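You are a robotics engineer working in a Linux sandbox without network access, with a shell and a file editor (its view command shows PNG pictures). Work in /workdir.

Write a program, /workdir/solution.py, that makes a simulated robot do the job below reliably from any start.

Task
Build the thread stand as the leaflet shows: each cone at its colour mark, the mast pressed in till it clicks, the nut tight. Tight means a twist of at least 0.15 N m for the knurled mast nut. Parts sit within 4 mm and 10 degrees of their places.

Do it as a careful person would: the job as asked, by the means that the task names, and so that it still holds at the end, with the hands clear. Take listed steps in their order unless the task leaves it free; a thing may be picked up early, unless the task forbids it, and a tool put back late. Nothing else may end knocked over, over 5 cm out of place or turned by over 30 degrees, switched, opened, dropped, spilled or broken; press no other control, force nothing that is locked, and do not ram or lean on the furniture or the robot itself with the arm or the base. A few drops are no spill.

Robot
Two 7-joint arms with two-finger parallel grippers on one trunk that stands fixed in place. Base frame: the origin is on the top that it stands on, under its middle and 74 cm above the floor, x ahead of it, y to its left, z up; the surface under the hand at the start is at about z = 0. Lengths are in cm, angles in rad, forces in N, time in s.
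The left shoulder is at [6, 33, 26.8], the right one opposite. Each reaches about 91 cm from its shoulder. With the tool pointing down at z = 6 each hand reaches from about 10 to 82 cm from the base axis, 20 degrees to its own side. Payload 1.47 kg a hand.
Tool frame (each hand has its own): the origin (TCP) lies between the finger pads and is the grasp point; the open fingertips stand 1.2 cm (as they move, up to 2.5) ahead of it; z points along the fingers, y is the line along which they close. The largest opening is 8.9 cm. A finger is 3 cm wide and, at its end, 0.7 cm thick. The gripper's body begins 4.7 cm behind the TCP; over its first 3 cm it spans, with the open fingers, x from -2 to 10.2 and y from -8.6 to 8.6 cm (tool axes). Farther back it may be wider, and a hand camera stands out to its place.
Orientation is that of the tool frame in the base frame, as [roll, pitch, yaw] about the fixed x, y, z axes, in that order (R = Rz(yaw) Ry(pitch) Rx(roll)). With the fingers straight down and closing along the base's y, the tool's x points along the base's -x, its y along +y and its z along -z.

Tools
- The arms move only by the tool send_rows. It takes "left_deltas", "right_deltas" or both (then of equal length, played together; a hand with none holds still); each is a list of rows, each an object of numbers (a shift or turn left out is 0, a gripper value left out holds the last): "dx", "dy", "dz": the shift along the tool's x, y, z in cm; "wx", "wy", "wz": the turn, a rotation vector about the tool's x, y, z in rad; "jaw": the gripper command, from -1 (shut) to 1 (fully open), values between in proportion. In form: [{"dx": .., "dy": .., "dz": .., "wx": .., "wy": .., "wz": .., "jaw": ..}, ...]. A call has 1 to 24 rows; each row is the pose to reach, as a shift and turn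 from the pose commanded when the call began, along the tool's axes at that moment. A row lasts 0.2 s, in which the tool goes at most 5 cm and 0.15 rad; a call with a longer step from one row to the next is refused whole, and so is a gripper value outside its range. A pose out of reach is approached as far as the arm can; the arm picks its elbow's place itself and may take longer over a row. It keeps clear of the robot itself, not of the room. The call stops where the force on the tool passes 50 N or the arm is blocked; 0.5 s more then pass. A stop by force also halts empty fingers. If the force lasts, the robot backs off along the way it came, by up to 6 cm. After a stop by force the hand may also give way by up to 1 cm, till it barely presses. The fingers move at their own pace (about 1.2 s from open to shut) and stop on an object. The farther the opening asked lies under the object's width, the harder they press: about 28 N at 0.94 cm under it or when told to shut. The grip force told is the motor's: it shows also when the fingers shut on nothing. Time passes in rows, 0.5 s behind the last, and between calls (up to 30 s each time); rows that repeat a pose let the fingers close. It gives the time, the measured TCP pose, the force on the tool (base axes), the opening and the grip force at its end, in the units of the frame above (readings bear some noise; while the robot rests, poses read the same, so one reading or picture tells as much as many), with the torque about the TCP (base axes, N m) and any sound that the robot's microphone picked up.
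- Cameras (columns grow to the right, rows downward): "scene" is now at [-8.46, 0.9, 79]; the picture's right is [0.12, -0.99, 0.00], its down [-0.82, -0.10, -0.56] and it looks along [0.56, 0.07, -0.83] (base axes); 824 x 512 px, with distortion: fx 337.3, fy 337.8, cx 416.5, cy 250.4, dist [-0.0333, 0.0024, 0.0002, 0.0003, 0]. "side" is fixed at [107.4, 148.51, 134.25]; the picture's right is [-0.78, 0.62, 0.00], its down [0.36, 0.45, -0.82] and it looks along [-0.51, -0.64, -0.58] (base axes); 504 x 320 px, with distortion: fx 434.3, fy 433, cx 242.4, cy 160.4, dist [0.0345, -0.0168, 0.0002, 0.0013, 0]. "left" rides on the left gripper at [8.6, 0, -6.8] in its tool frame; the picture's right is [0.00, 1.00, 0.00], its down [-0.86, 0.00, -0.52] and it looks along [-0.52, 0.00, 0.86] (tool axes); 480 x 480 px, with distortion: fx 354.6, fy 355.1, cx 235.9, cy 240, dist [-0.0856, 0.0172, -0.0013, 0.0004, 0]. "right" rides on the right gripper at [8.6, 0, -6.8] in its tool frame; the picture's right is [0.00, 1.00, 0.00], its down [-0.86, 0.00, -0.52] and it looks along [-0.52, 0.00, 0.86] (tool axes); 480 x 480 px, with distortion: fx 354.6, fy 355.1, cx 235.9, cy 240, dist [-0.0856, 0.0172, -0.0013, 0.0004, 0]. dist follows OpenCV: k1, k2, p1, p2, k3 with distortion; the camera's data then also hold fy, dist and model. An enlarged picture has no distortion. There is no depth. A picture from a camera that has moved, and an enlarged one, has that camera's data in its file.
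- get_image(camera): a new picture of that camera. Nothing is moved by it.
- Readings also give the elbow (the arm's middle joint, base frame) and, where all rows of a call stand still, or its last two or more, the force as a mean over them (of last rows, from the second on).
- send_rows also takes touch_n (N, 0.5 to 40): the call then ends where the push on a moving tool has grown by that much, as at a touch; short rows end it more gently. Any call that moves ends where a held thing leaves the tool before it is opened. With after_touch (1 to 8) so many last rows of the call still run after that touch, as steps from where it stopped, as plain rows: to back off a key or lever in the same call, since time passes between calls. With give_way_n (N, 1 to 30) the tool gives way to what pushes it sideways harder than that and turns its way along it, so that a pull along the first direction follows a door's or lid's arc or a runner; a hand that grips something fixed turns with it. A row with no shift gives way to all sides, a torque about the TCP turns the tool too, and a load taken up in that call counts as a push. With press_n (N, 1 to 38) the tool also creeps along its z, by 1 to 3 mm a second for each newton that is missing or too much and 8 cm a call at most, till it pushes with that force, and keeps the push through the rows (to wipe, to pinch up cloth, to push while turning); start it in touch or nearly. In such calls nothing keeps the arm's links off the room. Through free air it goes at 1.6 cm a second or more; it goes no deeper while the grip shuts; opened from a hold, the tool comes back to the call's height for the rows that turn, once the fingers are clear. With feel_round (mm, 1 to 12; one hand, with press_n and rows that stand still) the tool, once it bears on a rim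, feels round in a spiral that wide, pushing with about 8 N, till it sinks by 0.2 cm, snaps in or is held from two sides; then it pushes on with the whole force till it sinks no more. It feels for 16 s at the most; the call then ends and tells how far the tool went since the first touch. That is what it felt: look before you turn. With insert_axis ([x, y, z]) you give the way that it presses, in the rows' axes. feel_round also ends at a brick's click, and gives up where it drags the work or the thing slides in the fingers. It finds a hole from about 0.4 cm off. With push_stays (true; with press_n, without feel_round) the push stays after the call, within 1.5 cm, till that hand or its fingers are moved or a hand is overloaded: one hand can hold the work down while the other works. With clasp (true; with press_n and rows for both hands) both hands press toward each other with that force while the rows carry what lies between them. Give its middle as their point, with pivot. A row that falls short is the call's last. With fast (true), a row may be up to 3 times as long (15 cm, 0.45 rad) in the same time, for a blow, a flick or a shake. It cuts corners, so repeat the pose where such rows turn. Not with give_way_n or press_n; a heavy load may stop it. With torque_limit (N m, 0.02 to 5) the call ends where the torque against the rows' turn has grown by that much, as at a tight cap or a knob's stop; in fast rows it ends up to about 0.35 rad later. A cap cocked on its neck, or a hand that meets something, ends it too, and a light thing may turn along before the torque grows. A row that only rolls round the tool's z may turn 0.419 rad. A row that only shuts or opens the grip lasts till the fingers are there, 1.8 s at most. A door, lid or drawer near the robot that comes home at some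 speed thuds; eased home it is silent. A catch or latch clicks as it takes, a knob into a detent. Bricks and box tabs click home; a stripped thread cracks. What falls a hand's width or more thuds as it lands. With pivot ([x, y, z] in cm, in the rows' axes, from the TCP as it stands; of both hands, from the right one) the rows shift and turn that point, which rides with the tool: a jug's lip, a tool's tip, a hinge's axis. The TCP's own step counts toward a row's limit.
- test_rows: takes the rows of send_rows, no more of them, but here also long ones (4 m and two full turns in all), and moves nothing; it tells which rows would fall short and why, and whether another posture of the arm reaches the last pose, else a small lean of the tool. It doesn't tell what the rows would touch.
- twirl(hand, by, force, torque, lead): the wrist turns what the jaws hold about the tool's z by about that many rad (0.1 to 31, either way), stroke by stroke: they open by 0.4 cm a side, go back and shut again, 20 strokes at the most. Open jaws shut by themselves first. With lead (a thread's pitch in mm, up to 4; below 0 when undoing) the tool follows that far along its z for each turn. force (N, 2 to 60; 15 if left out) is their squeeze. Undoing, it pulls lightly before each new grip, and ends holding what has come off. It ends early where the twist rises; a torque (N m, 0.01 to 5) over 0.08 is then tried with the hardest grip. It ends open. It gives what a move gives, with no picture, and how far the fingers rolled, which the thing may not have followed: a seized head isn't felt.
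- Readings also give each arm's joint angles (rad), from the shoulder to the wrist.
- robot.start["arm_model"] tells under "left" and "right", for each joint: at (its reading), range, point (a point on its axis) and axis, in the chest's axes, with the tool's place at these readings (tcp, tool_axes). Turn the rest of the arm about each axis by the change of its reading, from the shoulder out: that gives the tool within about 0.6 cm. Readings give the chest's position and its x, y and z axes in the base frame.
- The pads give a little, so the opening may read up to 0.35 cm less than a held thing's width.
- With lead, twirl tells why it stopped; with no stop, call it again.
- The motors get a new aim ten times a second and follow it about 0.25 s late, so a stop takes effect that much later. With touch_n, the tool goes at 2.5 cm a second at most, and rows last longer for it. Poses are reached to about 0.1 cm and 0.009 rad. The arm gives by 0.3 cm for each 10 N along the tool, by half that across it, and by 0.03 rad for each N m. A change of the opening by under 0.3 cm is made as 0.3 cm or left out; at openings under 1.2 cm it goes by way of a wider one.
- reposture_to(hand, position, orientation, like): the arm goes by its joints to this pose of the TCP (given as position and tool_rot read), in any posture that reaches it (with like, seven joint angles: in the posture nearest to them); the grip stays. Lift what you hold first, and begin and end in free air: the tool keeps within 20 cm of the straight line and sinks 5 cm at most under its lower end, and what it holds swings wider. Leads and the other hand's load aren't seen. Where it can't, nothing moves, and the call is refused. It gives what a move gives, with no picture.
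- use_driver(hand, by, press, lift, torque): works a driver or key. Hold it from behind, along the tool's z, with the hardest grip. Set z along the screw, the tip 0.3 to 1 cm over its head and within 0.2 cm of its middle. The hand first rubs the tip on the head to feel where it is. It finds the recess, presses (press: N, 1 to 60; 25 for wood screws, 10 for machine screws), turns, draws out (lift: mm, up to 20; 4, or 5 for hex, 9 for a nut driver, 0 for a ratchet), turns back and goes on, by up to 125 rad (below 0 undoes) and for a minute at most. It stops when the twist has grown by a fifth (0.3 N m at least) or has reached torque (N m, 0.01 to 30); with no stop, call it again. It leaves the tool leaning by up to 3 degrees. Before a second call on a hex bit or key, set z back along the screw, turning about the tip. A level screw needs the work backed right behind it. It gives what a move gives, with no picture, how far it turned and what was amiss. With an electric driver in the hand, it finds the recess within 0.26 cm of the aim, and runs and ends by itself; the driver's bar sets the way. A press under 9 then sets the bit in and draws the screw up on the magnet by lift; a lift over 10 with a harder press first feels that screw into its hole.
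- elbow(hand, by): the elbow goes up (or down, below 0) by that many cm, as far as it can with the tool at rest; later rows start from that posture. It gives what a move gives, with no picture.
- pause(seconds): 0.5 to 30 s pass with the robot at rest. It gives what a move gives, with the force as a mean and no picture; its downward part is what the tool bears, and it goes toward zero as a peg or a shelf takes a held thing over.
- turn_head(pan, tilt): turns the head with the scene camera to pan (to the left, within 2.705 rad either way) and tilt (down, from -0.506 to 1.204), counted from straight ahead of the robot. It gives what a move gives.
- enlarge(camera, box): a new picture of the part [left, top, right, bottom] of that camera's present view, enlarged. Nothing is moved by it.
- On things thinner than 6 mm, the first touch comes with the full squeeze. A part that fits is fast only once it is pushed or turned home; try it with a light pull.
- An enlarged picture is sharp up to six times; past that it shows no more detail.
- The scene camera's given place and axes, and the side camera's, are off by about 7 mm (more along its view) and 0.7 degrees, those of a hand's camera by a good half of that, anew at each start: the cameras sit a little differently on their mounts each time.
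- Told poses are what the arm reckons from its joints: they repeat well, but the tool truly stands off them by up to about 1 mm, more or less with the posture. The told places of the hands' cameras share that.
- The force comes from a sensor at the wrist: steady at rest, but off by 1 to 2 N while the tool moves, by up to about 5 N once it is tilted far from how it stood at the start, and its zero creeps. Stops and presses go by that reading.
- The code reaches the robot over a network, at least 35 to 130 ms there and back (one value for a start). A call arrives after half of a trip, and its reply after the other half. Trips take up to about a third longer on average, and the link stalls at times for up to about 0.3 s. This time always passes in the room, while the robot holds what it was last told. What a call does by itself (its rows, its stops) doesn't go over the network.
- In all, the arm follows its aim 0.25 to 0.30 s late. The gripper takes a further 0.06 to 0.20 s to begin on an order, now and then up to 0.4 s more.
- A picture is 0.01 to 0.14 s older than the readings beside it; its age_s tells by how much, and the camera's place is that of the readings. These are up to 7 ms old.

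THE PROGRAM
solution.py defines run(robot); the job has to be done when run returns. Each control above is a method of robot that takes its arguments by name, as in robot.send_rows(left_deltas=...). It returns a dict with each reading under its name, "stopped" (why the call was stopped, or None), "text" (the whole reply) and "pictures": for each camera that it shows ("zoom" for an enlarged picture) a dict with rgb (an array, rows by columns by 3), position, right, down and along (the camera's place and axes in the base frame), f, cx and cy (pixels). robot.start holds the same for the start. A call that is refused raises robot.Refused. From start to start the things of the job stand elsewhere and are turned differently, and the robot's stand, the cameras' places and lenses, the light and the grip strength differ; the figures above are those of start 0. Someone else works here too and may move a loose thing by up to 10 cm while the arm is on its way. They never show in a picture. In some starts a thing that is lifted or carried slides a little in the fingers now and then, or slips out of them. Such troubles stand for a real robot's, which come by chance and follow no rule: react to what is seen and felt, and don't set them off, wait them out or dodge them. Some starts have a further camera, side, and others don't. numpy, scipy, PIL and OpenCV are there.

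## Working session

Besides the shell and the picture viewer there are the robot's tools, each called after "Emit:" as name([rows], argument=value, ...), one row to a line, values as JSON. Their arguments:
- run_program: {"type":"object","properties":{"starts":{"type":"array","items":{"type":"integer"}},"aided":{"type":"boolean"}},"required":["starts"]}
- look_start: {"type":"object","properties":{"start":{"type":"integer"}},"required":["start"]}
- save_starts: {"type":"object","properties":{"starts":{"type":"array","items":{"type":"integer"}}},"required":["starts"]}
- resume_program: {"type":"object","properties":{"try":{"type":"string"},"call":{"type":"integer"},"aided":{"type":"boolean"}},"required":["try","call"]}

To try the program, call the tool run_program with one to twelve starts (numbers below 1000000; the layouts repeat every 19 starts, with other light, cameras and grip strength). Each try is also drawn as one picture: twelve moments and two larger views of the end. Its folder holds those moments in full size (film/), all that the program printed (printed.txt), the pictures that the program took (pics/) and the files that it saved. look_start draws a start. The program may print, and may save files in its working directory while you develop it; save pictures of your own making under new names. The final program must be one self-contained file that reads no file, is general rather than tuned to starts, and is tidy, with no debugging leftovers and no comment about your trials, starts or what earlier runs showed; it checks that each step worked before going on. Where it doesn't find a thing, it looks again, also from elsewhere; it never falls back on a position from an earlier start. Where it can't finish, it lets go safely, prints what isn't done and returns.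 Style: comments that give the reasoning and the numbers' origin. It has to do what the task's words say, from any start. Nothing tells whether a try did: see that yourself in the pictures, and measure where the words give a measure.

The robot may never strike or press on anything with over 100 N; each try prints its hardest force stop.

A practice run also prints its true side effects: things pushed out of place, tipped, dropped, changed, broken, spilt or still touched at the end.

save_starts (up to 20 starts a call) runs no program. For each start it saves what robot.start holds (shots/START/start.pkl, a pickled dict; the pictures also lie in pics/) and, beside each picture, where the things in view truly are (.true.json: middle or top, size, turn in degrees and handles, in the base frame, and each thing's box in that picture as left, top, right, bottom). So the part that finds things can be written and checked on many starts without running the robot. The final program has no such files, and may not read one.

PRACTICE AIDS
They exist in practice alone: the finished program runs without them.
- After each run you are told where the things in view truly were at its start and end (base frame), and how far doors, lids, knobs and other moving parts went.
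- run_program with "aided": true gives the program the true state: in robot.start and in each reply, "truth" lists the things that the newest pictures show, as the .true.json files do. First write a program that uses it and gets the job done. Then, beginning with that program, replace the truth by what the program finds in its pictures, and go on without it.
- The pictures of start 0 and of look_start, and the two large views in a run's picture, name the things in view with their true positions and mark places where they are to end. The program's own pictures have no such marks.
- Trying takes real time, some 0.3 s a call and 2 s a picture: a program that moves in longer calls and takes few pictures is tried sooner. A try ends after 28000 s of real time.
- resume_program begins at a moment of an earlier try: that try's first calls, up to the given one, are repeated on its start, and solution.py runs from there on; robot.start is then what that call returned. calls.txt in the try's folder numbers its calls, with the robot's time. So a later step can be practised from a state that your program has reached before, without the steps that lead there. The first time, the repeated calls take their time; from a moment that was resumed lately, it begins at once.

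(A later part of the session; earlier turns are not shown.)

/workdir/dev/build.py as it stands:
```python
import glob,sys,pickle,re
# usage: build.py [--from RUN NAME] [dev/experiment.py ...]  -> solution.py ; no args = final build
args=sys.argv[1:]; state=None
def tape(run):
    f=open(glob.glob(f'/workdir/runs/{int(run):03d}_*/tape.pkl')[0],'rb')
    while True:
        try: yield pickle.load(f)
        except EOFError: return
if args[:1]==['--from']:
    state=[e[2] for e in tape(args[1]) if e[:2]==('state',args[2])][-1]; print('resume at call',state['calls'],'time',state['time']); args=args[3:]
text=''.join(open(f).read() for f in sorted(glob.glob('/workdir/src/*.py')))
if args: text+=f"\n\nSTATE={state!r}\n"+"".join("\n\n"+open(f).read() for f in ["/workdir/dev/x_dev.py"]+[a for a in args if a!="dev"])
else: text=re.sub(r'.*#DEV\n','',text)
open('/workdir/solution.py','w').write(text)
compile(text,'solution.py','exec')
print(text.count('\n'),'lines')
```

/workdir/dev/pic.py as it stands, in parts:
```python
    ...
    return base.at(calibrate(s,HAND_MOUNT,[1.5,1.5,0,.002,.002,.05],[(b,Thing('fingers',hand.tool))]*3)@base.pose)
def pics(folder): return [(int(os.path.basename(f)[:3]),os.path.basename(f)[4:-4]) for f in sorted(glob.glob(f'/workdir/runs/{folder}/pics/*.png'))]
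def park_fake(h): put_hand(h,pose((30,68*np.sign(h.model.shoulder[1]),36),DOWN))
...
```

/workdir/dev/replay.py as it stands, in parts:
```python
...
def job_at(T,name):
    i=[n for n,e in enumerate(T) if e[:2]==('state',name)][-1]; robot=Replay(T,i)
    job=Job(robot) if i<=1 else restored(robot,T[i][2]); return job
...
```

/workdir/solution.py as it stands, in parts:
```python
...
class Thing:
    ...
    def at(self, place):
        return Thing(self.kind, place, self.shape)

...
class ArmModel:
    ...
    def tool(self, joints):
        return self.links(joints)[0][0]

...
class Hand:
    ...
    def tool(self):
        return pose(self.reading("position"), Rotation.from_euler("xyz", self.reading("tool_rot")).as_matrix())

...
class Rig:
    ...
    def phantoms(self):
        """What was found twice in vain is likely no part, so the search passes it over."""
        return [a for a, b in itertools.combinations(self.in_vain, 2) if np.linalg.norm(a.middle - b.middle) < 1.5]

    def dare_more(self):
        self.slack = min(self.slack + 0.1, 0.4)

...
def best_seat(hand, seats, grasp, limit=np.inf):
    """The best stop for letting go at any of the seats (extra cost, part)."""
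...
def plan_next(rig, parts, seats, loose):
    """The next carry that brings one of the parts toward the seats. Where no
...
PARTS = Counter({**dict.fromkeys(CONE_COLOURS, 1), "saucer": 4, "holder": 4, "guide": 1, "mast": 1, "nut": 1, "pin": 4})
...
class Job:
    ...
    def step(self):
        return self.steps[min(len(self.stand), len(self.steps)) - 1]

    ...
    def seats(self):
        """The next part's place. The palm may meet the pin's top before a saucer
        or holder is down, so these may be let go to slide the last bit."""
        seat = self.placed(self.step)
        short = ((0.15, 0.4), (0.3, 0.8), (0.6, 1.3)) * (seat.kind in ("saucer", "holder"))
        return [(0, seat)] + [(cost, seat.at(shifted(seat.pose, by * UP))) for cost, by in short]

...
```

View /workdir/tmp/m.jpg

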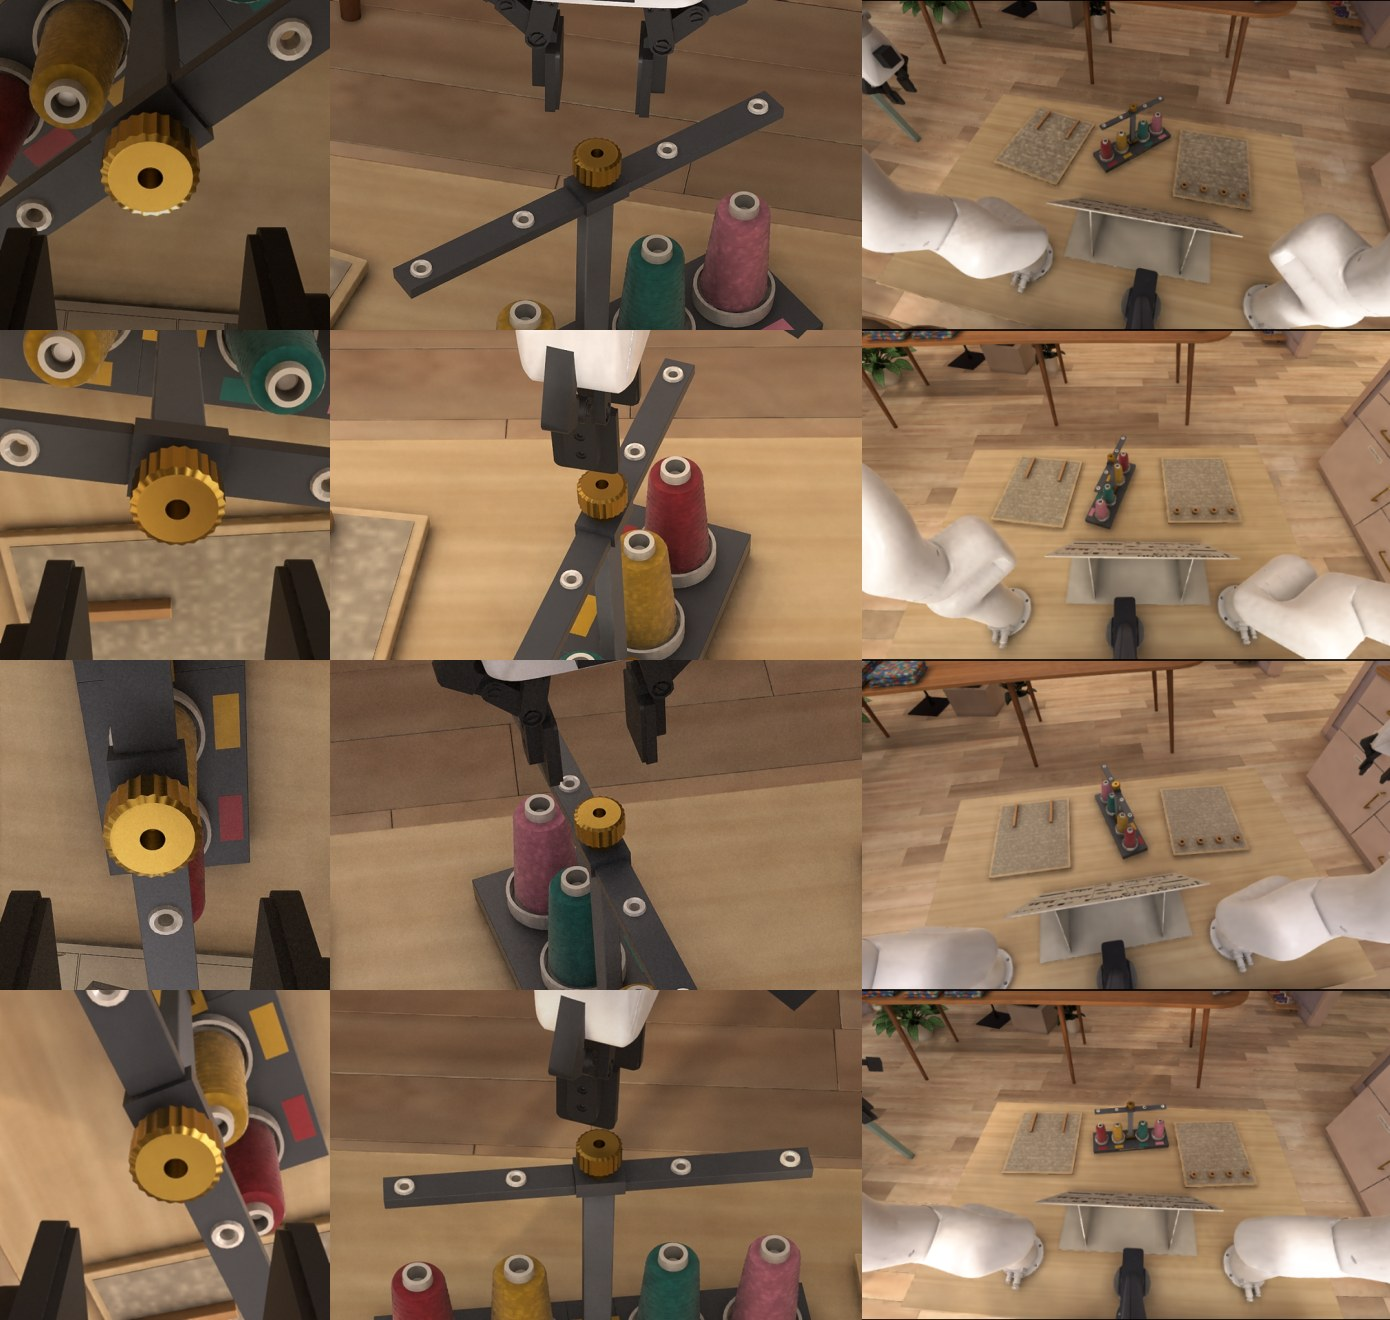

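```bash
cd /workdir; export OMP_NUM_THREADS=1; cat > /tmp/t.py <<'E'
exec(open('/workdir/dev/replay.py').read().split("if __name__")[0])
T=list(tape(30)); job=job_at(T,'12f1'); rig=job.rig; seats=job.seats()
loose=[t for t in rig.things if t.kind in PARTS and t not in job.stand]; parts=[t for t in loose if t.kind==job.step.kind]
for i in range(5):
    p=plan_next(rig,parts,seats,loose); s=best_seat(p.hand,p.seats,p.grasp); print(p.hand.name,round(p.cost,2),s.tool[:3,0],s.tool[:3,2]); rig.shunned.append(s.hover)
rig.in_vain=[parts[0],parts[0].at(parts[0].pose)]; print(rig.phantoms()); rig.dare_more(); print(rig.slack)
E
python3 /tmp/t.py; python3 dev/build.py; cp solution.py tmp/final_v3.py
```

```text
right 0.78 [ 0.98  0.18 -0.  ] [-0. -0. -1.]
right 0.88 [ 0.34  0.94 -0.  ] [-0. -0. -1.]
right 0.92 [ 0.65 -0.76 -0.  ] [-0. -0. -1.]
right 1.14 [-0.65  0.76  0.  ] [-0. -0. -1.]
right 1.22 [-0.34 -0.94  0.  ] [-0. -0. -1.]
[<__main__.Thing object at 0x7f54245b0dd0>]
0.1
2360 lines
```

Emit:
run_program(starts=[140,141,146,147,149,156])

```text
start 140: the program ran to its end; ended at 1286 s after 628 calls; force stops 0; side effects: none; picture: runs/037_start140/film.png
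truly, at the start (base frame, cm): thread stand base middle [46.5, 14.5, 1.8], turned 43.0 degrees; spool pin middle [37.2, -29.1, 5.7], turned 90.0 degrees; white cone saucer middle [63.7, -19.8, 1.5], turned 144.0 degrees; black cone holder middle [31.1, -28.4, 1.1], turned -65.0 degrees; red thread cone middle [35.4, 48.9, 5.3], turned 98.0 degrees; spool pin middle [37.2, -22.7, 5.7], turned 90.0 degrees; white cone saucer middle [51.9, -17.9, 1.8], turned 106.0 degrees; black cone holder middle [44.6, -15.1, 2.9], turned 76.0 degrees; yellow thread cone middle [37.2, 38.7, 5.3], turned -136.0 degrees; spool pin middle [37.1, -16.3, 5.7], turned 90.0 degrees; white cone saucer middle [60.7, -7.4, 1.8], turned 58.0 degrees; black cone holder middle [31.0, -17.0, 1.1], turned -86.0 degrees; teal thread cone middle [41.5, 56.3, 5.3], turned 98.0 degrees; spool pin middle [37.1, -9.9, 5.7], turned 90.0 degrees; white cone saucer middle [47.4, -8.1, 1.8], turned -33.0 degrees; black cone holder middle [43.7, -20.9, 2.9], turned -46.0 degrees
truly, at the end (base frame, cm): thread stand base middle [46.5, 14.5, 1.8], turned 43.0 degrees; spool pin middle [38.2, 7.3, 5.3], turned 148.0 degrees; white cone saucer middle [54.2, 22.3, 2.7], turned -126.0 degrees; black cone holder middle [49.6, 18.0, 4.1], turned -21.0 degrees; red thread cone middle [38.1, 7.3, 6.5], turned 51.0 degrees; spool pin middle [42.7, 11.6, 5.3], turned 133.0 degrees; white cone saucer middle [38.2, 7.3, 2.7], turned 133.0 degrees; black cone holder middle [38.1, 7.3, 4.1], turned 104.0 degrees; yellow thread cone middle [42.8, 11.6, 6.5], turned -168.0 degrees; spool pin middle [49.6, 18.0, 5.3], turned 133.0 degrees; white cone saucer middle [42.8, 11.6, 2.7], turned 71.0 degrees; black cone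 holder middle [54.3, 22.3, 4.1], turned -64.0 degrees; teal thread cone middle [49.7, 18.1, 6.5], turned 51.0 degrees; spool pin middle [54.2, 22.3, 5.3], turned 132.0 degrees; white cone saucer middle [49.6, 18.0, 2.7], turned -6.0 degrees; black cone holder middle [42.8, 11.7, 4.1], turned 0.0 degrees
The thread stand is built.

start 141: the program ran to its end; ended at 1356 s after 675 calls; force stops 0; side effects: none; picture: runs/037_start141/film.png
truly, at the start (base frame, cm): thread stand base middle [45.4, 0.1, 1.8], turned -5.0 degrees; spool pin middle [39.0, -46.8, 5.7], turned 93.0 degrees; white cone saucer middle [53.8, -37.2, 1.8], turned -20.0 degrees; black cone holder middle [29.5, -23.9, 1.1], turned -135.0 degrees; red thread cone middle [37.7, 25.5, 5.3], turned -68.0 degrees; spool pin middle [38.7, -40.4, 5.7], turned 93.0 degrees; white cone saucer middle [43.1, -27.1, 1.8], turned 101.0 degrees; black cone holder middle [47.5, -47.5, 2.9], turned 99.0 degrees; yellow thread cone middle [33.6, 12.5, 5.3], turned 158.0 degrees; spool pin middle [38.3, -34.0, 5.7], turned 93.0 degrees; white cone saucer middle [64.1, -24.1, 1.6], turned -140.0 degrees; black cone holder middle [31.9, -46.8, 1.1], turned 109.0 degrees; teal thread cone middle [48.7, 32.8, 5.3], turned -84.0 degrees; spool pin middle [37.9, -27.6, 5.7], turned 93.0 degrees; white cone saucer middle [51.0, -27.9, 1.8], turned 93.0 degrees; black cone holder middle [32.1, -38.5, 1.1], turned -94.0 degrees
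truly, at the end (base frame, cm): thread stand base middle [45.4, 0.1, 1.8], turned -5.0 degrees; spool pin middle [34.4, 1.6, 5.3], turned 160.0 degrees; white cone saucer middle [40.7, 1.1, 2.7], turned 4.0 degrees; black cone holder middle [56.4, -0.4, 4.1], turned 133.0 degrees; red thread cone middle [34.5, 1.6, 6.5], turned -88.0 degrees; spool pin middle [40.7, 1.1, 5.3], turned 129.0 degrees; white cone saucer middle [50.1, 0.2, 2.7], turned 125.0 degrees; black cone holder middle [34.4, 1.6, 4.1], turned 154.0 degrees; yellow thread cone middle [40.7, 1.1, 6.5], turned 138.0 degrees; spool pin middle [50.1, 0.2, 5.3], turned 130.0 degrees; white cone saucer middle [34.5, 1.6, 2.7], turned -167.0 degrees; black cone holder middle [40.7, 1.1, 4.1], turned -64.0 degrees; teal thread cone middle [50.1, 0.2, 6.5], turned -120.0 degrees; spool pin middle [56.4, -0.4, 5.3], turned 99.0 degrees; white cone saucer middle [56.4, -0.4, 2.7], turned 118.0 degrees; black cone holder middle [50.1, 0.2, 4.1], turned -128.0 degrees
Trouble: the holder isn't seen at its place.
Trouble: the red cone is no longer where it was.
The thread stand is built.

start 146: the program ran to its end; ended at 1263 s after 619 calls; force stops 0; side effects: none; picture: runs/037_start146/film.png
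truly, at the start (base frame, cm): thread stand base middle [46.5, -1.2, 1.8], turned 3.0 degrees; spool pin middle [39.7, -47.4, 5.7], turned 92.0 degrees; white cone saucer middle [51.4, -36.4, 1.8], turned -54.0 degrees; black cone holder middle [52.8, -44.0, 2.9], turned 43.0 degrees; red thread cone middle [35.9, 22.6, 5.3], turned -167.0 degrees; spool pin middle [39.5, -41.0, 5.7], turned 92.0 degrees; white cone saucer middle [60.4, -38.5, 1.8], turned 177.0 degrees; black cone holder middle [44.0, -26.9, 2.9], turned 9.0 degrees; yellow thread cone middle [43.8, 12.1, 5.3], turned -47.0 degrees; spool pin middle [39.2, -34.6, 5.7], turned 92.0 degrees; white cone saucer middle [60.4, -28.4, 1.8], turned 92.0 degrees; black cone holder middle [58.5, -48.8, 2.9], turned -133.0 degrees; teal thread cone middle [42.7, 34.2, 5.3], turned 106.0 degrees; spool pin middle [38.9, -28.2, 5.7], turned 92.0 degrees; white cone saucer middle [52.7, -26.8, 1.8], turned 43.0 degrees; black cone holder middle [32.0, -43.2, 1.1], turned 98.0 degrees
truly, at the end (base frame, cm): thread stand base middle [46.5, -1.2, 1.8], turned 3.0 degrees; spool pin middle [35.5, -1.3, 5.3], turned 138.0 degrees; white cone saucer middle [57.5, -0.1, 2.7], turned -20.0 degrees; black cone holder middle [41.7, -0.9, 4.1], turned 91.0 degrees; red thread cone middle [35.5, -1.4, 6.5], turned 166.0 degrees; spool pin middle [41.8, -1.0, 5.3], turned 138.0 degrees; white cone saucer middle [51.2, -0.5, 2.7], turned -151.0 degrees; black cone holder middle [35.5, -1.3, 4.1], turned 40.0 degrees; yellow thread cone middle [41.8, -1.0, 6.5], turned -59.0 degrees; spool pin middle [51.2, -0.5, 5.3], turned 138.0 degrees; white cone saucer middle [35.5, -1.3, 2.7], turned 126.0 degrees; black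 cone holder middle [51.2, -0.5, 4.1], turned -83.0 degrees; teal thread cone middle [51.2, -0.5, 6.5], turned 63.0 degrees; spool pin middle [57.5, -0.2, 5.3], turned 138.0 degrees; white cone saucer middle [41.8, -1.0, 2.7], turned 76.0 degrees; black cone holder middle [57.5, -0.2, 4.1], turned -36.0 degrees
Trouble: the fingers have no room round the nut.
Trouble: the nut isn't seen at its place.
The thread stand is built.

start 147: the program ran to its end; ended at 1234 s after 607 calls; force stops 0; side effects: none; picture: runs/037_start147/film.png
truly, at the start (base frame, cm): thread stand base middle [48.4, 18.2, 1.8], turned 10.0 degrees; spool pin middle [34.8, -24.3, 5.7], turned 82.0 degrees; white cone saucer middle [40.0, -27.1, 1.8], turned 94.0 degrees; black cone holder middle [49.4, -27.7, 2.9], turned -149.0 degrees; red thread cone middle [35.2, 48.3, 5.3], turned 166.0 degrees; spool pin middle [35.8, -18.0, 5.7], turned 82.0 degrees; white cone saucer middle [56.8, -19.7, 1.8], turned -2.0 degrees; black cone holder middle [39.8, -12.4, 2.9], turned 171.0 degrees; yellow thread cone middle [38.9, 36.0, 5.3], turned 99.0 degrees; spool pin middle [36.7, -11.7, 5.7], turned 82.0 degrees; white cone saucer middle [63.8, -9.6, 1.5], turned 110.0 degrees; black cone holder middle [54.7, -8.2, 2.9], turned -31.0 degrees; teal thread cone middle [46.8, 55.3, 5.3], turned 103.0 degrees; spool pin middle [37.7, -5.3, 5.7], turned 82.0 degrees; white cone saucer middle [47.8, -8.1, 1.8], turned 71.0 degrees; black cone holder middle [57.9, -29.0, 2.9], turned -92.0 degrees
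truly, at the end (base frame, cm): thread stand base middle [48.4, 18.2, 1.8], turned 10.0 degrees; white cone saucer middle [59.2, 20.7, 2.7], turned 180.0 degrees; black cone holder middle [43.7, 17.9, 4.1], turned -93.0 degrees; red thread cone middle [37.6, 16.7, 6.5], turned 148.0 degrees; white cone saucer middle [37.6, 16.7, 2.7], turned 38.0 degrees; black cone holder middle [59.1, 20.7, 4.1], turned -148.0 degrees; yellow thread cone middle [43.8, 17.9, 6.5], turned 79.0 degrees; white cone saucer middle [52.9, 19.5, 2.7], turned 147.0 degrees; black cone holder middle [37.5, 16.7, 4.1], turned 11.0 degrees; teal thread cone middle [53.0, 19.5, 6.5], turned 83.0 degrees; spool pin middle [59.2, 20.6, 5.3], turned 124.0 degrees; white cone saucer middle [43.7, 17.8, 2.7], turned 111.0 degrees; black cone holder middle [53.0, 19.5, 4.1], turned -37.0 degrees; pink thread cone middle [59.1, 20.6, 6.5], turned -93.0 degrees; thread guide bar middle [48.4, 18.7, 17.8], turned 10.0 degrees; thread stand mast middle [48.4, 18.7, 10.2], turned -170.0 degrees
Trouble: the red cone is no longer where it was.
The thread stand is built.

start 149: the program ran to its end; ended at 1303 s after 622 calls; force stops 0; side effects: none; picture: runs/037_start149/film.png
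truly, at the start (base frame, cm): thread stand base middle [51.7, -9.4, 1.8], turned 136.0 degrees; spool pin middle [37.5, -47.6, 5.7], turned 90.0 degrees; white cone saucer middle [59.0, -46.5, 1.8], turned 90.0 degrees; black cone holder middle [54.4, -37.4, 2.9], turned -51.0 degrees; red thread cone middle [35.6, 34.7, 5.3], turned 59.0 degrees; spool pin middle [37.5, -41.2, 5.7], turned 90.0 degrees; white cone saucer middle [60.9, -39.0, 1.8], turned 177.0 degrees; black cone holder middle [62.0, -54.9, 1.1], turned -22.0 degrees; yellow thread cone middle [32.9, 25.9, 5.3], turned 35.0 degrees; spool pin middle [37.5, -34.8, 5.7], turned 90.0 degrees; white cone saucer middle [33.0, -36.3, 1.5], turned 96.0 degrees; black cone holder middle [30.1, -44.5, 1.1], turned 84.0 degrees; teal thread cone middle [50.6, 37.6, 5.3], turned 177.0 degrees; spool pin middle [37.5, -28.4, 5.7], turned 90.0 degrees; white cone saucer middle [44.7, -39.5, 1.8], turned -22.0 degrees; black cone holder middle [43.6, -48.3, 2.9], turned 131.0 degrees
truly, at the end (base frame, cm): thread stand base middle [51.7, -9.4, 1.8], turned 136.0 degrees; spool pin middle [59.3, -17.4, 5.3], turned 127.0 degrees; white cone saucer middle [48.0, -6.5, 2.7], turned 91.0 degrees; black cone holder middle [59.3, -17.4, 4.1], turned -94.0 degrees; red thread cone middle [59.3, -17.5, 6.5], turned -15.0 degrees; spool pin middle [54.8, -13.0, 5.3], turned 122.0 degrees; white cone saucer middle [54.8, -13.1, 2.7], turned -168.0 degrees; black cone holder middle [48.0, -6.5, 4.1], turned -126.0 degrees; yellow thread cone middle [54.8, -13.0, 6.5], turned -24.0 degrees; spool pin middle [48.0, -6.5, 5.3], turned 120.0 degrees; white cone saucer middle [43.5, -2.1, 2.7], turned -141.0 degrees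; black cone holder middle [43.5, -2.1, 4.1], turned -60.0 degrees; teal thread cone middle [48.0, -6.6, 6.5], turned 133.0 degrees; spool pin middle [43.5, -2.1, 5.3], turned 136.0 degrees; white cone saucer middle [59.4, -17.4, 2.7], turned 9.0 degrees; black cone holder middle [54.8, -13.0, 4.1], turned 161.0 degrees
Trouble: the holder doesn't find its way in.
The thread stand is built.

start 156: the program ran to its end; ended at 1194 s after 595 calls; force stops 0; side effects: none; picture: runs/037_start156/film.png
truly, at the start (base frame, cm): thread stand base middle [48.2, -13.2, 1.8], turned -180.0 degrees; spool pin middle [37.8, -49.3, 5.7], turned 92.0 degrees; white cone saucer middle [63.8, -51.4, 1.6], turned 9.0 degrees; black cone holder middle [43.5, -46.4, 2.9], turned 3.0 degrees; red thread cone middle [41.0, 29.4, 5.3], turned 7.0 degrees; spool pin middle [37.5, -42.9, 5.7], turned 92.0 degrees; white cone saucer middle [57.4, -41.9, 1.8], turned 17.0 degrees; black cone holder middle [30.3, -38.7, 1.1], turned -82.0 degrees; yellow thread cone middle [39.3, 18.2, 5.3], turned -180.0 degrees; spool pin middle [37.3, -36.5, 5.7], turned 92.0 degrees; white cone saucer middle [62.8, -31.4, 1.7], turned -61.0 degrees; black cone holder middle [30.7, -48.4, 1.1], turned -110.0 degrees; teal thread cone middle [44.5, 35.6, 5.3], turned 93.0 degrees; spool pin middle [37.0, -30.1, 5.7], turned 92.0 degrees; white cone saucer middle [50.3, -33.7, 1.8], turned -29.0 degrees; black cone holder middle [43.7, -29.5, 2.9], turned 173.0 degrees
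truly, at the end (base frame, cm): thread stand base middle [48.2, -13.2, 1.8], turned -180.0 degrees; spool pin middle [59.2, -13.6, 5.3], turned 135.0 degrees; white cone saucer middle [37.2, -13.6, 2.7], turned -23.0 degrees; red thread cone middle [59.2, -13.6, 6.5], turned -38.0 degrees; spool pin middle [52.9, -13.7, 5.3], turned 120.0 degrees; white cone saucer middle [43.5, -13.7, 2.7], turned 33.0 degrees; black cone holder middle [37.2, -13.7, 4.1], turned 161.0 degrees; yellow thread cone middle [52.9, -13.6, 6.5], turned 135.0 degrees; white cone saucer middle [59.2, -13.6, 2.7], turned -49.0 degrees; black cone holder middle [43.5, -13.7, 4.1], turned -93.0 degrees; teal thread cone middle [43.5, -13.7, 6.5], turned 33.0 degrees; white cone saucer middle [52.9, -13.7, 2.7], turned -14.0 degrees; black cone holder middle [59.2, -13.6, 4.1], turned -172.0 degrees; pink thread cone middle [37.2, -13.6, 6.5], turned 47.0 degrees; thread guide bar middle [48.2, -13.6, 17.8], turned 0.0 degrees; thread stand mast middle [48.2, -13.7, 10.2], turned 0.0 degrees
The thread stand is built.
```

```bash
cd /workdir; cat > dev/ends.py <<'E'
import cv2,glob,numpy as np,sys
ims=[]; H=270
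def rs(p):
    i=cv2.imread(p); return cv2.resize(i,None,fx=H/i.shape[0],fy=H/i.shape[0],interpolation=cv2.INTER_AREA)
for s in sys.argv[1:]:
    d=sorted(glob.glob(f'/workdir/runs/*_start{s}'))[-1]; P=sorted(glob.glob(d+'/pics/*.png'),key=lambda f:int(f.split('/')[-1].split('_')[0]))
    L=cv2.imread(sorted(glob.glob(d+'/film/*.png'))[-1]); h,w=L.shape[:2]; L=L[int(.2*h):int(.62*h),int(.25*w):int(.75*w)]
    row=np.hstack([rs(P[-1]),cv2.resize(L,(500,H),interpolation=cv2.INTER_CUBIC)]); cv2.putText(row,s,(3,18),0,.6,(0,0,255),2); ims.append(row[:,:930])
if len(ims)%2: ims.append(0*ims[0])
cv2.imwrite('/workdir/tmp/m.jpg',np.vstack([np.hstack(ims[i:i+2]) for i in range(0,len(ims),2)]),[1,88])
E
python3 dev/ends.py 140 141 146 147 149 156; for s in 141 146 149; do echo $s; ls runs/037_start$s/pics | grep png | sed 's/.png//; s/_zoom//' | awk -F_ '$1>280' | tr '\n' ' '; echo; done
```

```text
141
281 291 295 304 305 315 320 331 332 342 348 364 365 375 380 392 393 402 406 407 408 414 423 424 434 438 459 473 474 483 489 499 500 501 504_left 507_left 510_left 514 524 525 534 538 548 549 559 563 572 573 583 587 596 597 607 612 622 623 626 627 636 641 669 679_left 680 690_left 695 704 705 712 716 730 731 
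146
284 289 299 300 309 314 323 324 334 338 348 349 358 364 374 375 385 390 402 403 412 419 428 429 440 444 453 454 464 468 477 478 488 492 501 502 512 516 526 527 530 531 541 548 573 583_left 584 595_left 603 608 609 610 615 627_left 628 637_left 638 642 643 644 648_right 652_right 655_right 659 673 674 
149
289 294 306 307 318 323 333 334 345 346 347 351 352 362 366 375 376 387 394 406 407 417 422 436 437 446 454 468 469 479 486 495 496 506 512 521 522 533 537 546 547 557 562 572 573 576 577 587 593 615 626_left 627 637_left 641 650 651 659 663 677 678 
```

View /workdir/tmp/m.jpg

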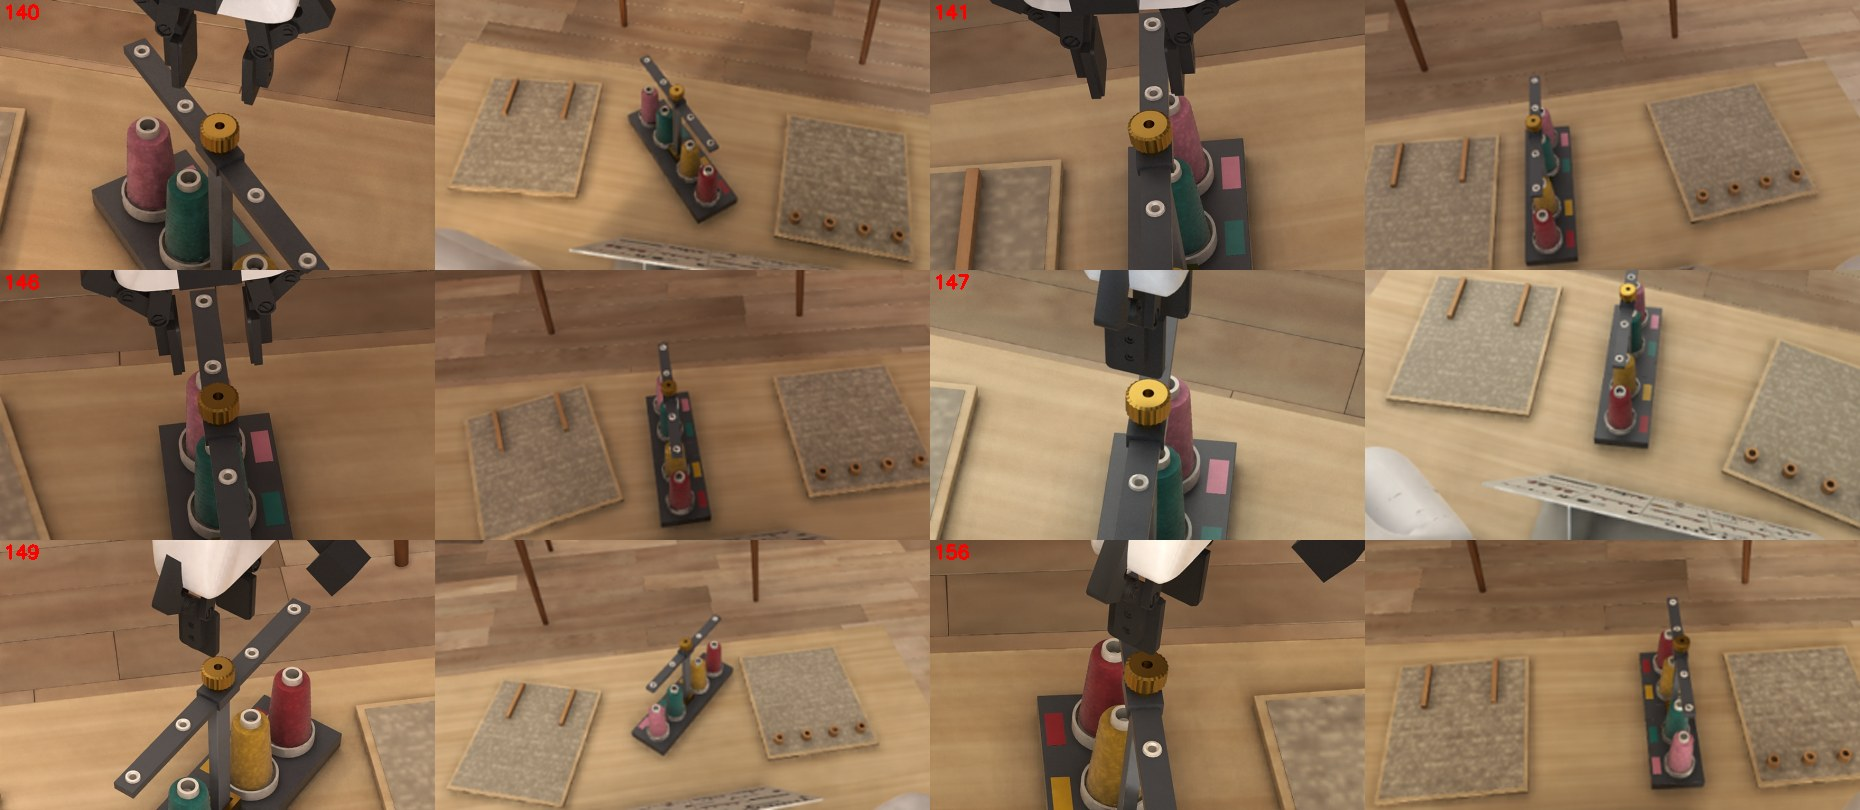

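```bash
cd /workdir && cmp solution.py tmp/final_v3.py && wc -l solution.py && ls && ls runs 2>/dev/null | tail -5
```

```text
2360 solution.py
dev
pics
runs
shots
solution.py
src
start0
tmp
037_start146
037_start147
037_start149
037_start156
999_replay
```

Emit:
run_program(starts=[152,154,158,161])

```text
start 152: the program ran to its end; ended at 1165 s after 632 calls; force stops 0; side effects: none; picture: runs/038_start152/film.png
truly, at the start (base frame, cm): thread stand base middle [47.2, 12.7, 1.8], turned -9.0 degrees; spool pin middle [38.5, -28.2, 5.7], turned 96.0 degrees; white cone saucer middle [62.5, -27.7, 1.8], turned 79.0 degrees; black cone holder middle [43.5, -14.5, 2.9], turned 65.0 degrees; red thread cone middle [35.7, 46.9, 5.3], turned 92.0 degrees; spool pin middle [37.8, -21.9, 5.7], turned 96.0 degrees; white cone saucer middle [58.5, -7.8, 1.8], turned 28.0 degrees; black cone holder middle [41.5, -35.0, 1.1], turned -178.0 degrees; yellow thread cone middle [36.1, 37.9, 5.3], turned 153.0 degrees; spool pin middle [37.2, -15.5, 5.7], turned 96.0 degrees; white cone saucer middle [51.4, -22.1, 1.8], turned 84.0 degrees; black cone holder middle [42.4, -25.4, 2.9], turned 68.0 degrees; teal thread cone middle [38.7, 53.4, 5.3], turned -105.0 degrees; spool pin middle [36.5, -9.1, 5.7], turned 96.0 degrees; white cone saucer middle [59.2, -18.4, 1.8], turned 33.0 degrees; black cone holder middle [30.5, -24.0, 1.1], turned -57.0 degrees
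truly, at the end (base frame, cm): thread stand base middle [47.2, 12.7, 1.8], turned -9.0 degrees; spool pin middle [36.4, 14.9, 5.3], turned 171.0 degrees; white cone saucer middle [42.7, 13.9, 2.7], turned 145.0 degrees; black cone holder middle [36.4, 14.9, 4.1], turned 100.0 degrees; red thread cone middle [35.7, 46.9, 5.3], turned 92.0 degrees; spool pin middle [42.6, 13.9, 5.3], turned 142.0 degrees; white cone saucer middle [36.4, 14.9, 2.7], turned 59.0 degrees; black cone holder middle [51.9, 12.5, 4.1], turned 2.0 degrees; yellow thread cone middle [36.1, 37.9, 5.3], turned 153.0 degrees; spool pin middle [51.9, 12.5, 5.3], turned 142.0 degrees; white cone saucer middle [51.9, 12.5, 2.7], turned 134.0 degrees; black cone holder middle [42.6, 14.0, 4.1], turned 123.0 degrees; teal thread cone middle [38.7, 53.4, 5.3], turned -105.0 degrees; spool pin middle [58.1, 11.4, 5.3], turned 110.0 degrees; white cone saucer middle [58.1, 11.5, 2.7], turned 54.0 degrees; black cone holder middle [30.5, -24.0, 1.1], turned -57.0 degrees
Trouble: send_rows was refused: row 1 steps farther than a row can; nothing moved.
Trouble: send_rows was refused: row 1 steps farther than a row can; nothing moved.
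Trouble: send_rows was refused: row 1 steps farther than a row can; nothing moved.
Trouble: send_rows was refused: row 1 steps farther than a row can; nothing moved.
Trouble: send_rows was refused: row 1 steps farther than a row can; nothing moved.
Trouble: send_rows was refused: row 1 steps farther than a row can; nothing moved.
Trouble: the holder is no longer where it was.
Trouble: the holder is no longer where it was.
Trouble: no loose holder is known.
Trouble: send_rows was refused: row 1 steps farther than a row can; nothing moved.
Not done: holder, red cone, yellow cone, teal cone, pink cone, mast, guide, nut, the mast's click, tightening the nut.

start 154: the program ran to its end; ended at 1351 s after 670 calls; force stops 0; side effects: none; picture: runs/038_start154/film.png
truly, at the start (base frame, cm): thread stand base middle [53.8, -0.8, 1.8], turned 3.0 degrees; spool pin middle [38.6, -47.4, 5.7], turned 92.0 degrees; white cone saucer middle [62.8, -48.3, 1.8], turned 69.0 degrees; black cone holder middle [55.6, -30.8, 2.9], turned -122.0 degrees; red thread cone middle [39.2, 27.8, 5.3], turned 99.0 degrees; spool pin middle [38.5, -41.0, 5.7], turned 92.0 degrees; white cone saucer middle [51.2, -49.8, 1.8], turned -3.0 degrees; black cone holder middle [54.4, -26.1, 2.9], turned -16.0 degrees; yellow thread cone middle [40.4, 6.9, 2.6], turned -176.0 degrees; spool pin middle [38.3, -34.6, 5.7], turned 92.0 degrees; white cone saucer middle [63.0, -26.4, 1.8], turned -135.0 degrees; teal thread cone middle [45.2, 35.4, 5.3], turned 99.0 degrees; spool pin middle [38.1, -28.2, 5.7], turned 92.0 degrees; white cone saucer middle [44.7, -34.3, 1.8], turned -140.0 degrees; black cone holder middle [31.3, -29.5, 1.1], turned -85.0 degrees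; pink thread cone middle [48.0, 26.6, 5.3], turned -55.0 degrees
truly, at the end (base frame, cm): thread stand base middle [53.8, -0.8, 1.8], turned 3.0 degrees; white cone saucer middle [49.1, -0.6, 2.7], turned 101.0 degrees; black cone holder middle [49.1, -0.5, 4.1], turned -32.0 degrees; red thread cone middle [42.8, -0.9, 6.5], turned 72.0 degrees; white cone saucer middle [64.7, 0.3, 2.7], turned 27.0 degrees; black cone holder middle [42.8, -1.0, 4.1], turned 17.0 degrees; yellow thread cone middle [49.0, -0.4, 6.5], turned 118.0 degrees; white cone saucer middle [42.8, -0.9, 2.7], turned -126.0 degrees; teal thread cone middle [58.5, -0.1, 6.5], turned 57.0 degrees; white cone saucer middle [58.5, 0.0, 2.7], turned -108.0 degrees; black cone holder middle [58.4, -0.1, 4.1], turned -35.0 degrees; pink thread cone middle [64.8, 0.3, 6.5], turned -81.0 degrees; thread guide bar middle [53.8, -0.2, 17.8], turned 3.0 degrees; thread stand mast middle [53.8, -0.3, 10.2], turned 3.0 degrees; knurled mast nut middle [53.8, -0.3, 19.3], turned -92.0 degrees
Trouble: the holder is no longer where it was.
Trouble: the holder slipped out of the right hand.
Trouble: the left hand met something.
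The thread stand is built.

start 158: the program ran to its end; ended at 1856 s after 969 calls; force stops 0; side effects: none; picture: runs/038_start158/film.png
truly, at the start (base frame, cm): thread stand base middle [52.1, -4.7, 1.8], turned 33.0 degrees; spool pin middle [39.9, -47.6, 5.7], turned 91.0 degrees; white cone saucer middle [61.3, -48.8, 1.8], turned 163.0 degrees; black cone holder middle [45.1, -26.1, 2.9], turned 120.0 degrees; red thread cone middle [34.0, 27.0, 5.3], turned -169.0 degrees; spool pin middle [39.7, -41.2, 5.7], turned 91.0 degrees; white cone saucer middle [51.2, -37.9, 1.8], turned 174.0 degrees; black cone holder middle [35.8, -28.0, 2.9], turned 98.0 degrees; yellow thread cone middle [37.4, 19.5, 5.3], turned 87.0 degrees; spool pin middle [39.5, -34.8, 5.7], turned 91.0 degrees; white cone saucer middle [64.3, -29.9, 1.8], turned 14.0 degrees; black cone holder middle [48.9, -53.9, 1.1], turned -179.0 degrees; teal thread cone middle [43.0, 35.7, 5.3], turned 93.0 degrees; spool pin middle [39.4, -28.4, 5.7], turned 91.0 degrees; white cone saucer middle [55.3, -28.1, 1.8], turned 140.0 degrees; black cone holder middle [31.9, -43.5, 1.1], turned -77.0 degrees
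truly, at the end (base frame, cm): thread stand base middle [52.1, -4.7, 1.8], turned 33.0 degrees; spool pin middle [42.6, -10.3, 5.3], turned 124.0 degrees; white cone saucer middle [61.1, 1.8, 2.7], turned -150.0 degrees; black cone holder middle [42.6, -10.3, 4.1], turned 136.0 degrees; red thread cone middle [42.7, -10.4, 6.5], turned 134.0 degrees; spool pin middle [47.9, -6.8, 5.3], turned 124.0 degrees; white cone saucer middle [47.9, -6.8, 2.7], turned -154.0 degrees; black cone holder middle [47.9, -6.8, 4.1], turned 113.0 degrees; yellow thread cone middle [48.0, -6.9, 6.5], turned 45.0 degrees; spool pin middle [55.8, -1.7, 5.3], turned 139.0 degrees; white cone saucer middle [42.6, -10.3, 2.7], turned 33.0 degrees; black cone holder middle [55.8, -1.6, 4.1], turned -2.0 degrees; teal thread cone middle [55.8, -1.6, 6.5], turned 51.0 degrees; spool pin middle [61.0, 1.8, 5.3], turned 124.0 degrees; white cone saucer middle [55.7, -1.7, 2.7], turned 175.0 degrees; black cone holder middle [61.0, 1.8, 4.1], turned 143.0 degrees
Trouble: the holder isn't seen at its place.
Trouble: the guide slipped out of the left hand.
Trouble: no grasp brings the guide to its place.
Trouble: no grasp brings the guide to its place.
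Trouble: no loose guide is known.
Trouble: no grasp brings the guide to its place.
Trouble: no grasp brings the guide to its place.
Trouble: no loose guide is known.
Trouble: no grasp brings the guide to its place.
Trouble: no grasp brings the guide to its place.
Not done: guide, nut, tightening the nut.

start 161: the program ran to its end; ended at 1213 s after 616 calls; force stops 0; side effects: none; picture: runs/038_start161/film.png
truly, at the start (base frame, cm): thread stand base middle [46.4, -5.6, 1.8], turned 168.0 degrees; spool pin middle [37.1, -39.7, 5.7], turned 93.0 degrees; white cone saucer middle [63.5, -38.0, 1.6], turned 59.0 degrees; black cone holder middle [28.6, -23.7, 1.1], turned -94.0 degrees; red thread cone middle [37.3, 37.0, 5.3], turned 93.0 degrees; spool pin middle [36.8, -33.4, 5.7], turned 93.0 degrees; white cone saucer middle [63.5, -28.9, 1.4], turned -36.0 degrees; black cone holder middle [56.0, -45.4, 1.1], turned -9.0 degrees; yellow thread cone middle [36.4, 15.3, 1.9], turned -178.0 degrees; spool pin middle [36.5, -27.0, 5.7], turned 93.0 degrees; white cone saucer middle [44.5, -34.7, 1.8], turned 77.0 degrees; black cone holder middle [39.8, -22.3, 2.9], turned -152.0 degrees; teal thread cone middle [43.2, 41.7, 5.3], turned 91.0 degrees; spool pin middle [36.2, -20.6, 5.7], turned 93.0 degrees; white cone saucer middle [55.1, -19.3, 1.8], turned -96.0 degrees; black cone holder middle [45.8, -27.1, 2.9], turned -76.0 degrees
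truly, at the end (base frame, cm): thread stand base middle [46.4, -5.6, 1.8], turned 168.0 degrees; spool pin middle [57.1, -8.3, 5.3], turned 123.0 degrees; white cone saucer middle [35.5, -3.8, 2.7], turned 26.0 degrees; black cone holder middle [35.5, -3.8, 4.1], turned 7.0 degrees; red thread cone middle [57.1, -8.3, 6.5], turned 36.0 degrees; spool pin middle [50.9, -7.1, 5.3], turned 123.0 degrees; white cone saucer middle [41.7, -5.2, 2.7], turned -49.0 degrees; black cone holder middle [41.8, -5.1, 4.1], turned -28.0 degrees; yellow thread cone middle [51.0, -7.0, 6.5], turned 180.0 degrees; spool pin middle [41.7, -5.1, 5.3], turned 123.0 degrees; white cone saucer middle [50.9, -7.1, 2.7], turned 110.0 degrees; black cone holder middle [50.9, -7.1, 4.1], turned -135.0 degrees; teal thread cone middle [41.8, -5.1, 6.5], turned 34.0 degrees; spool pin middle [35.6, -3.8, 5.3], turned 108.0 degrees; white cone saucer middle [57.1, -8.3, 2.7], turned -93.0 degrees; black cone holder middle [57.1, -8.2, 4.1], turned -59.0 degrees
The thread stand is built.
```

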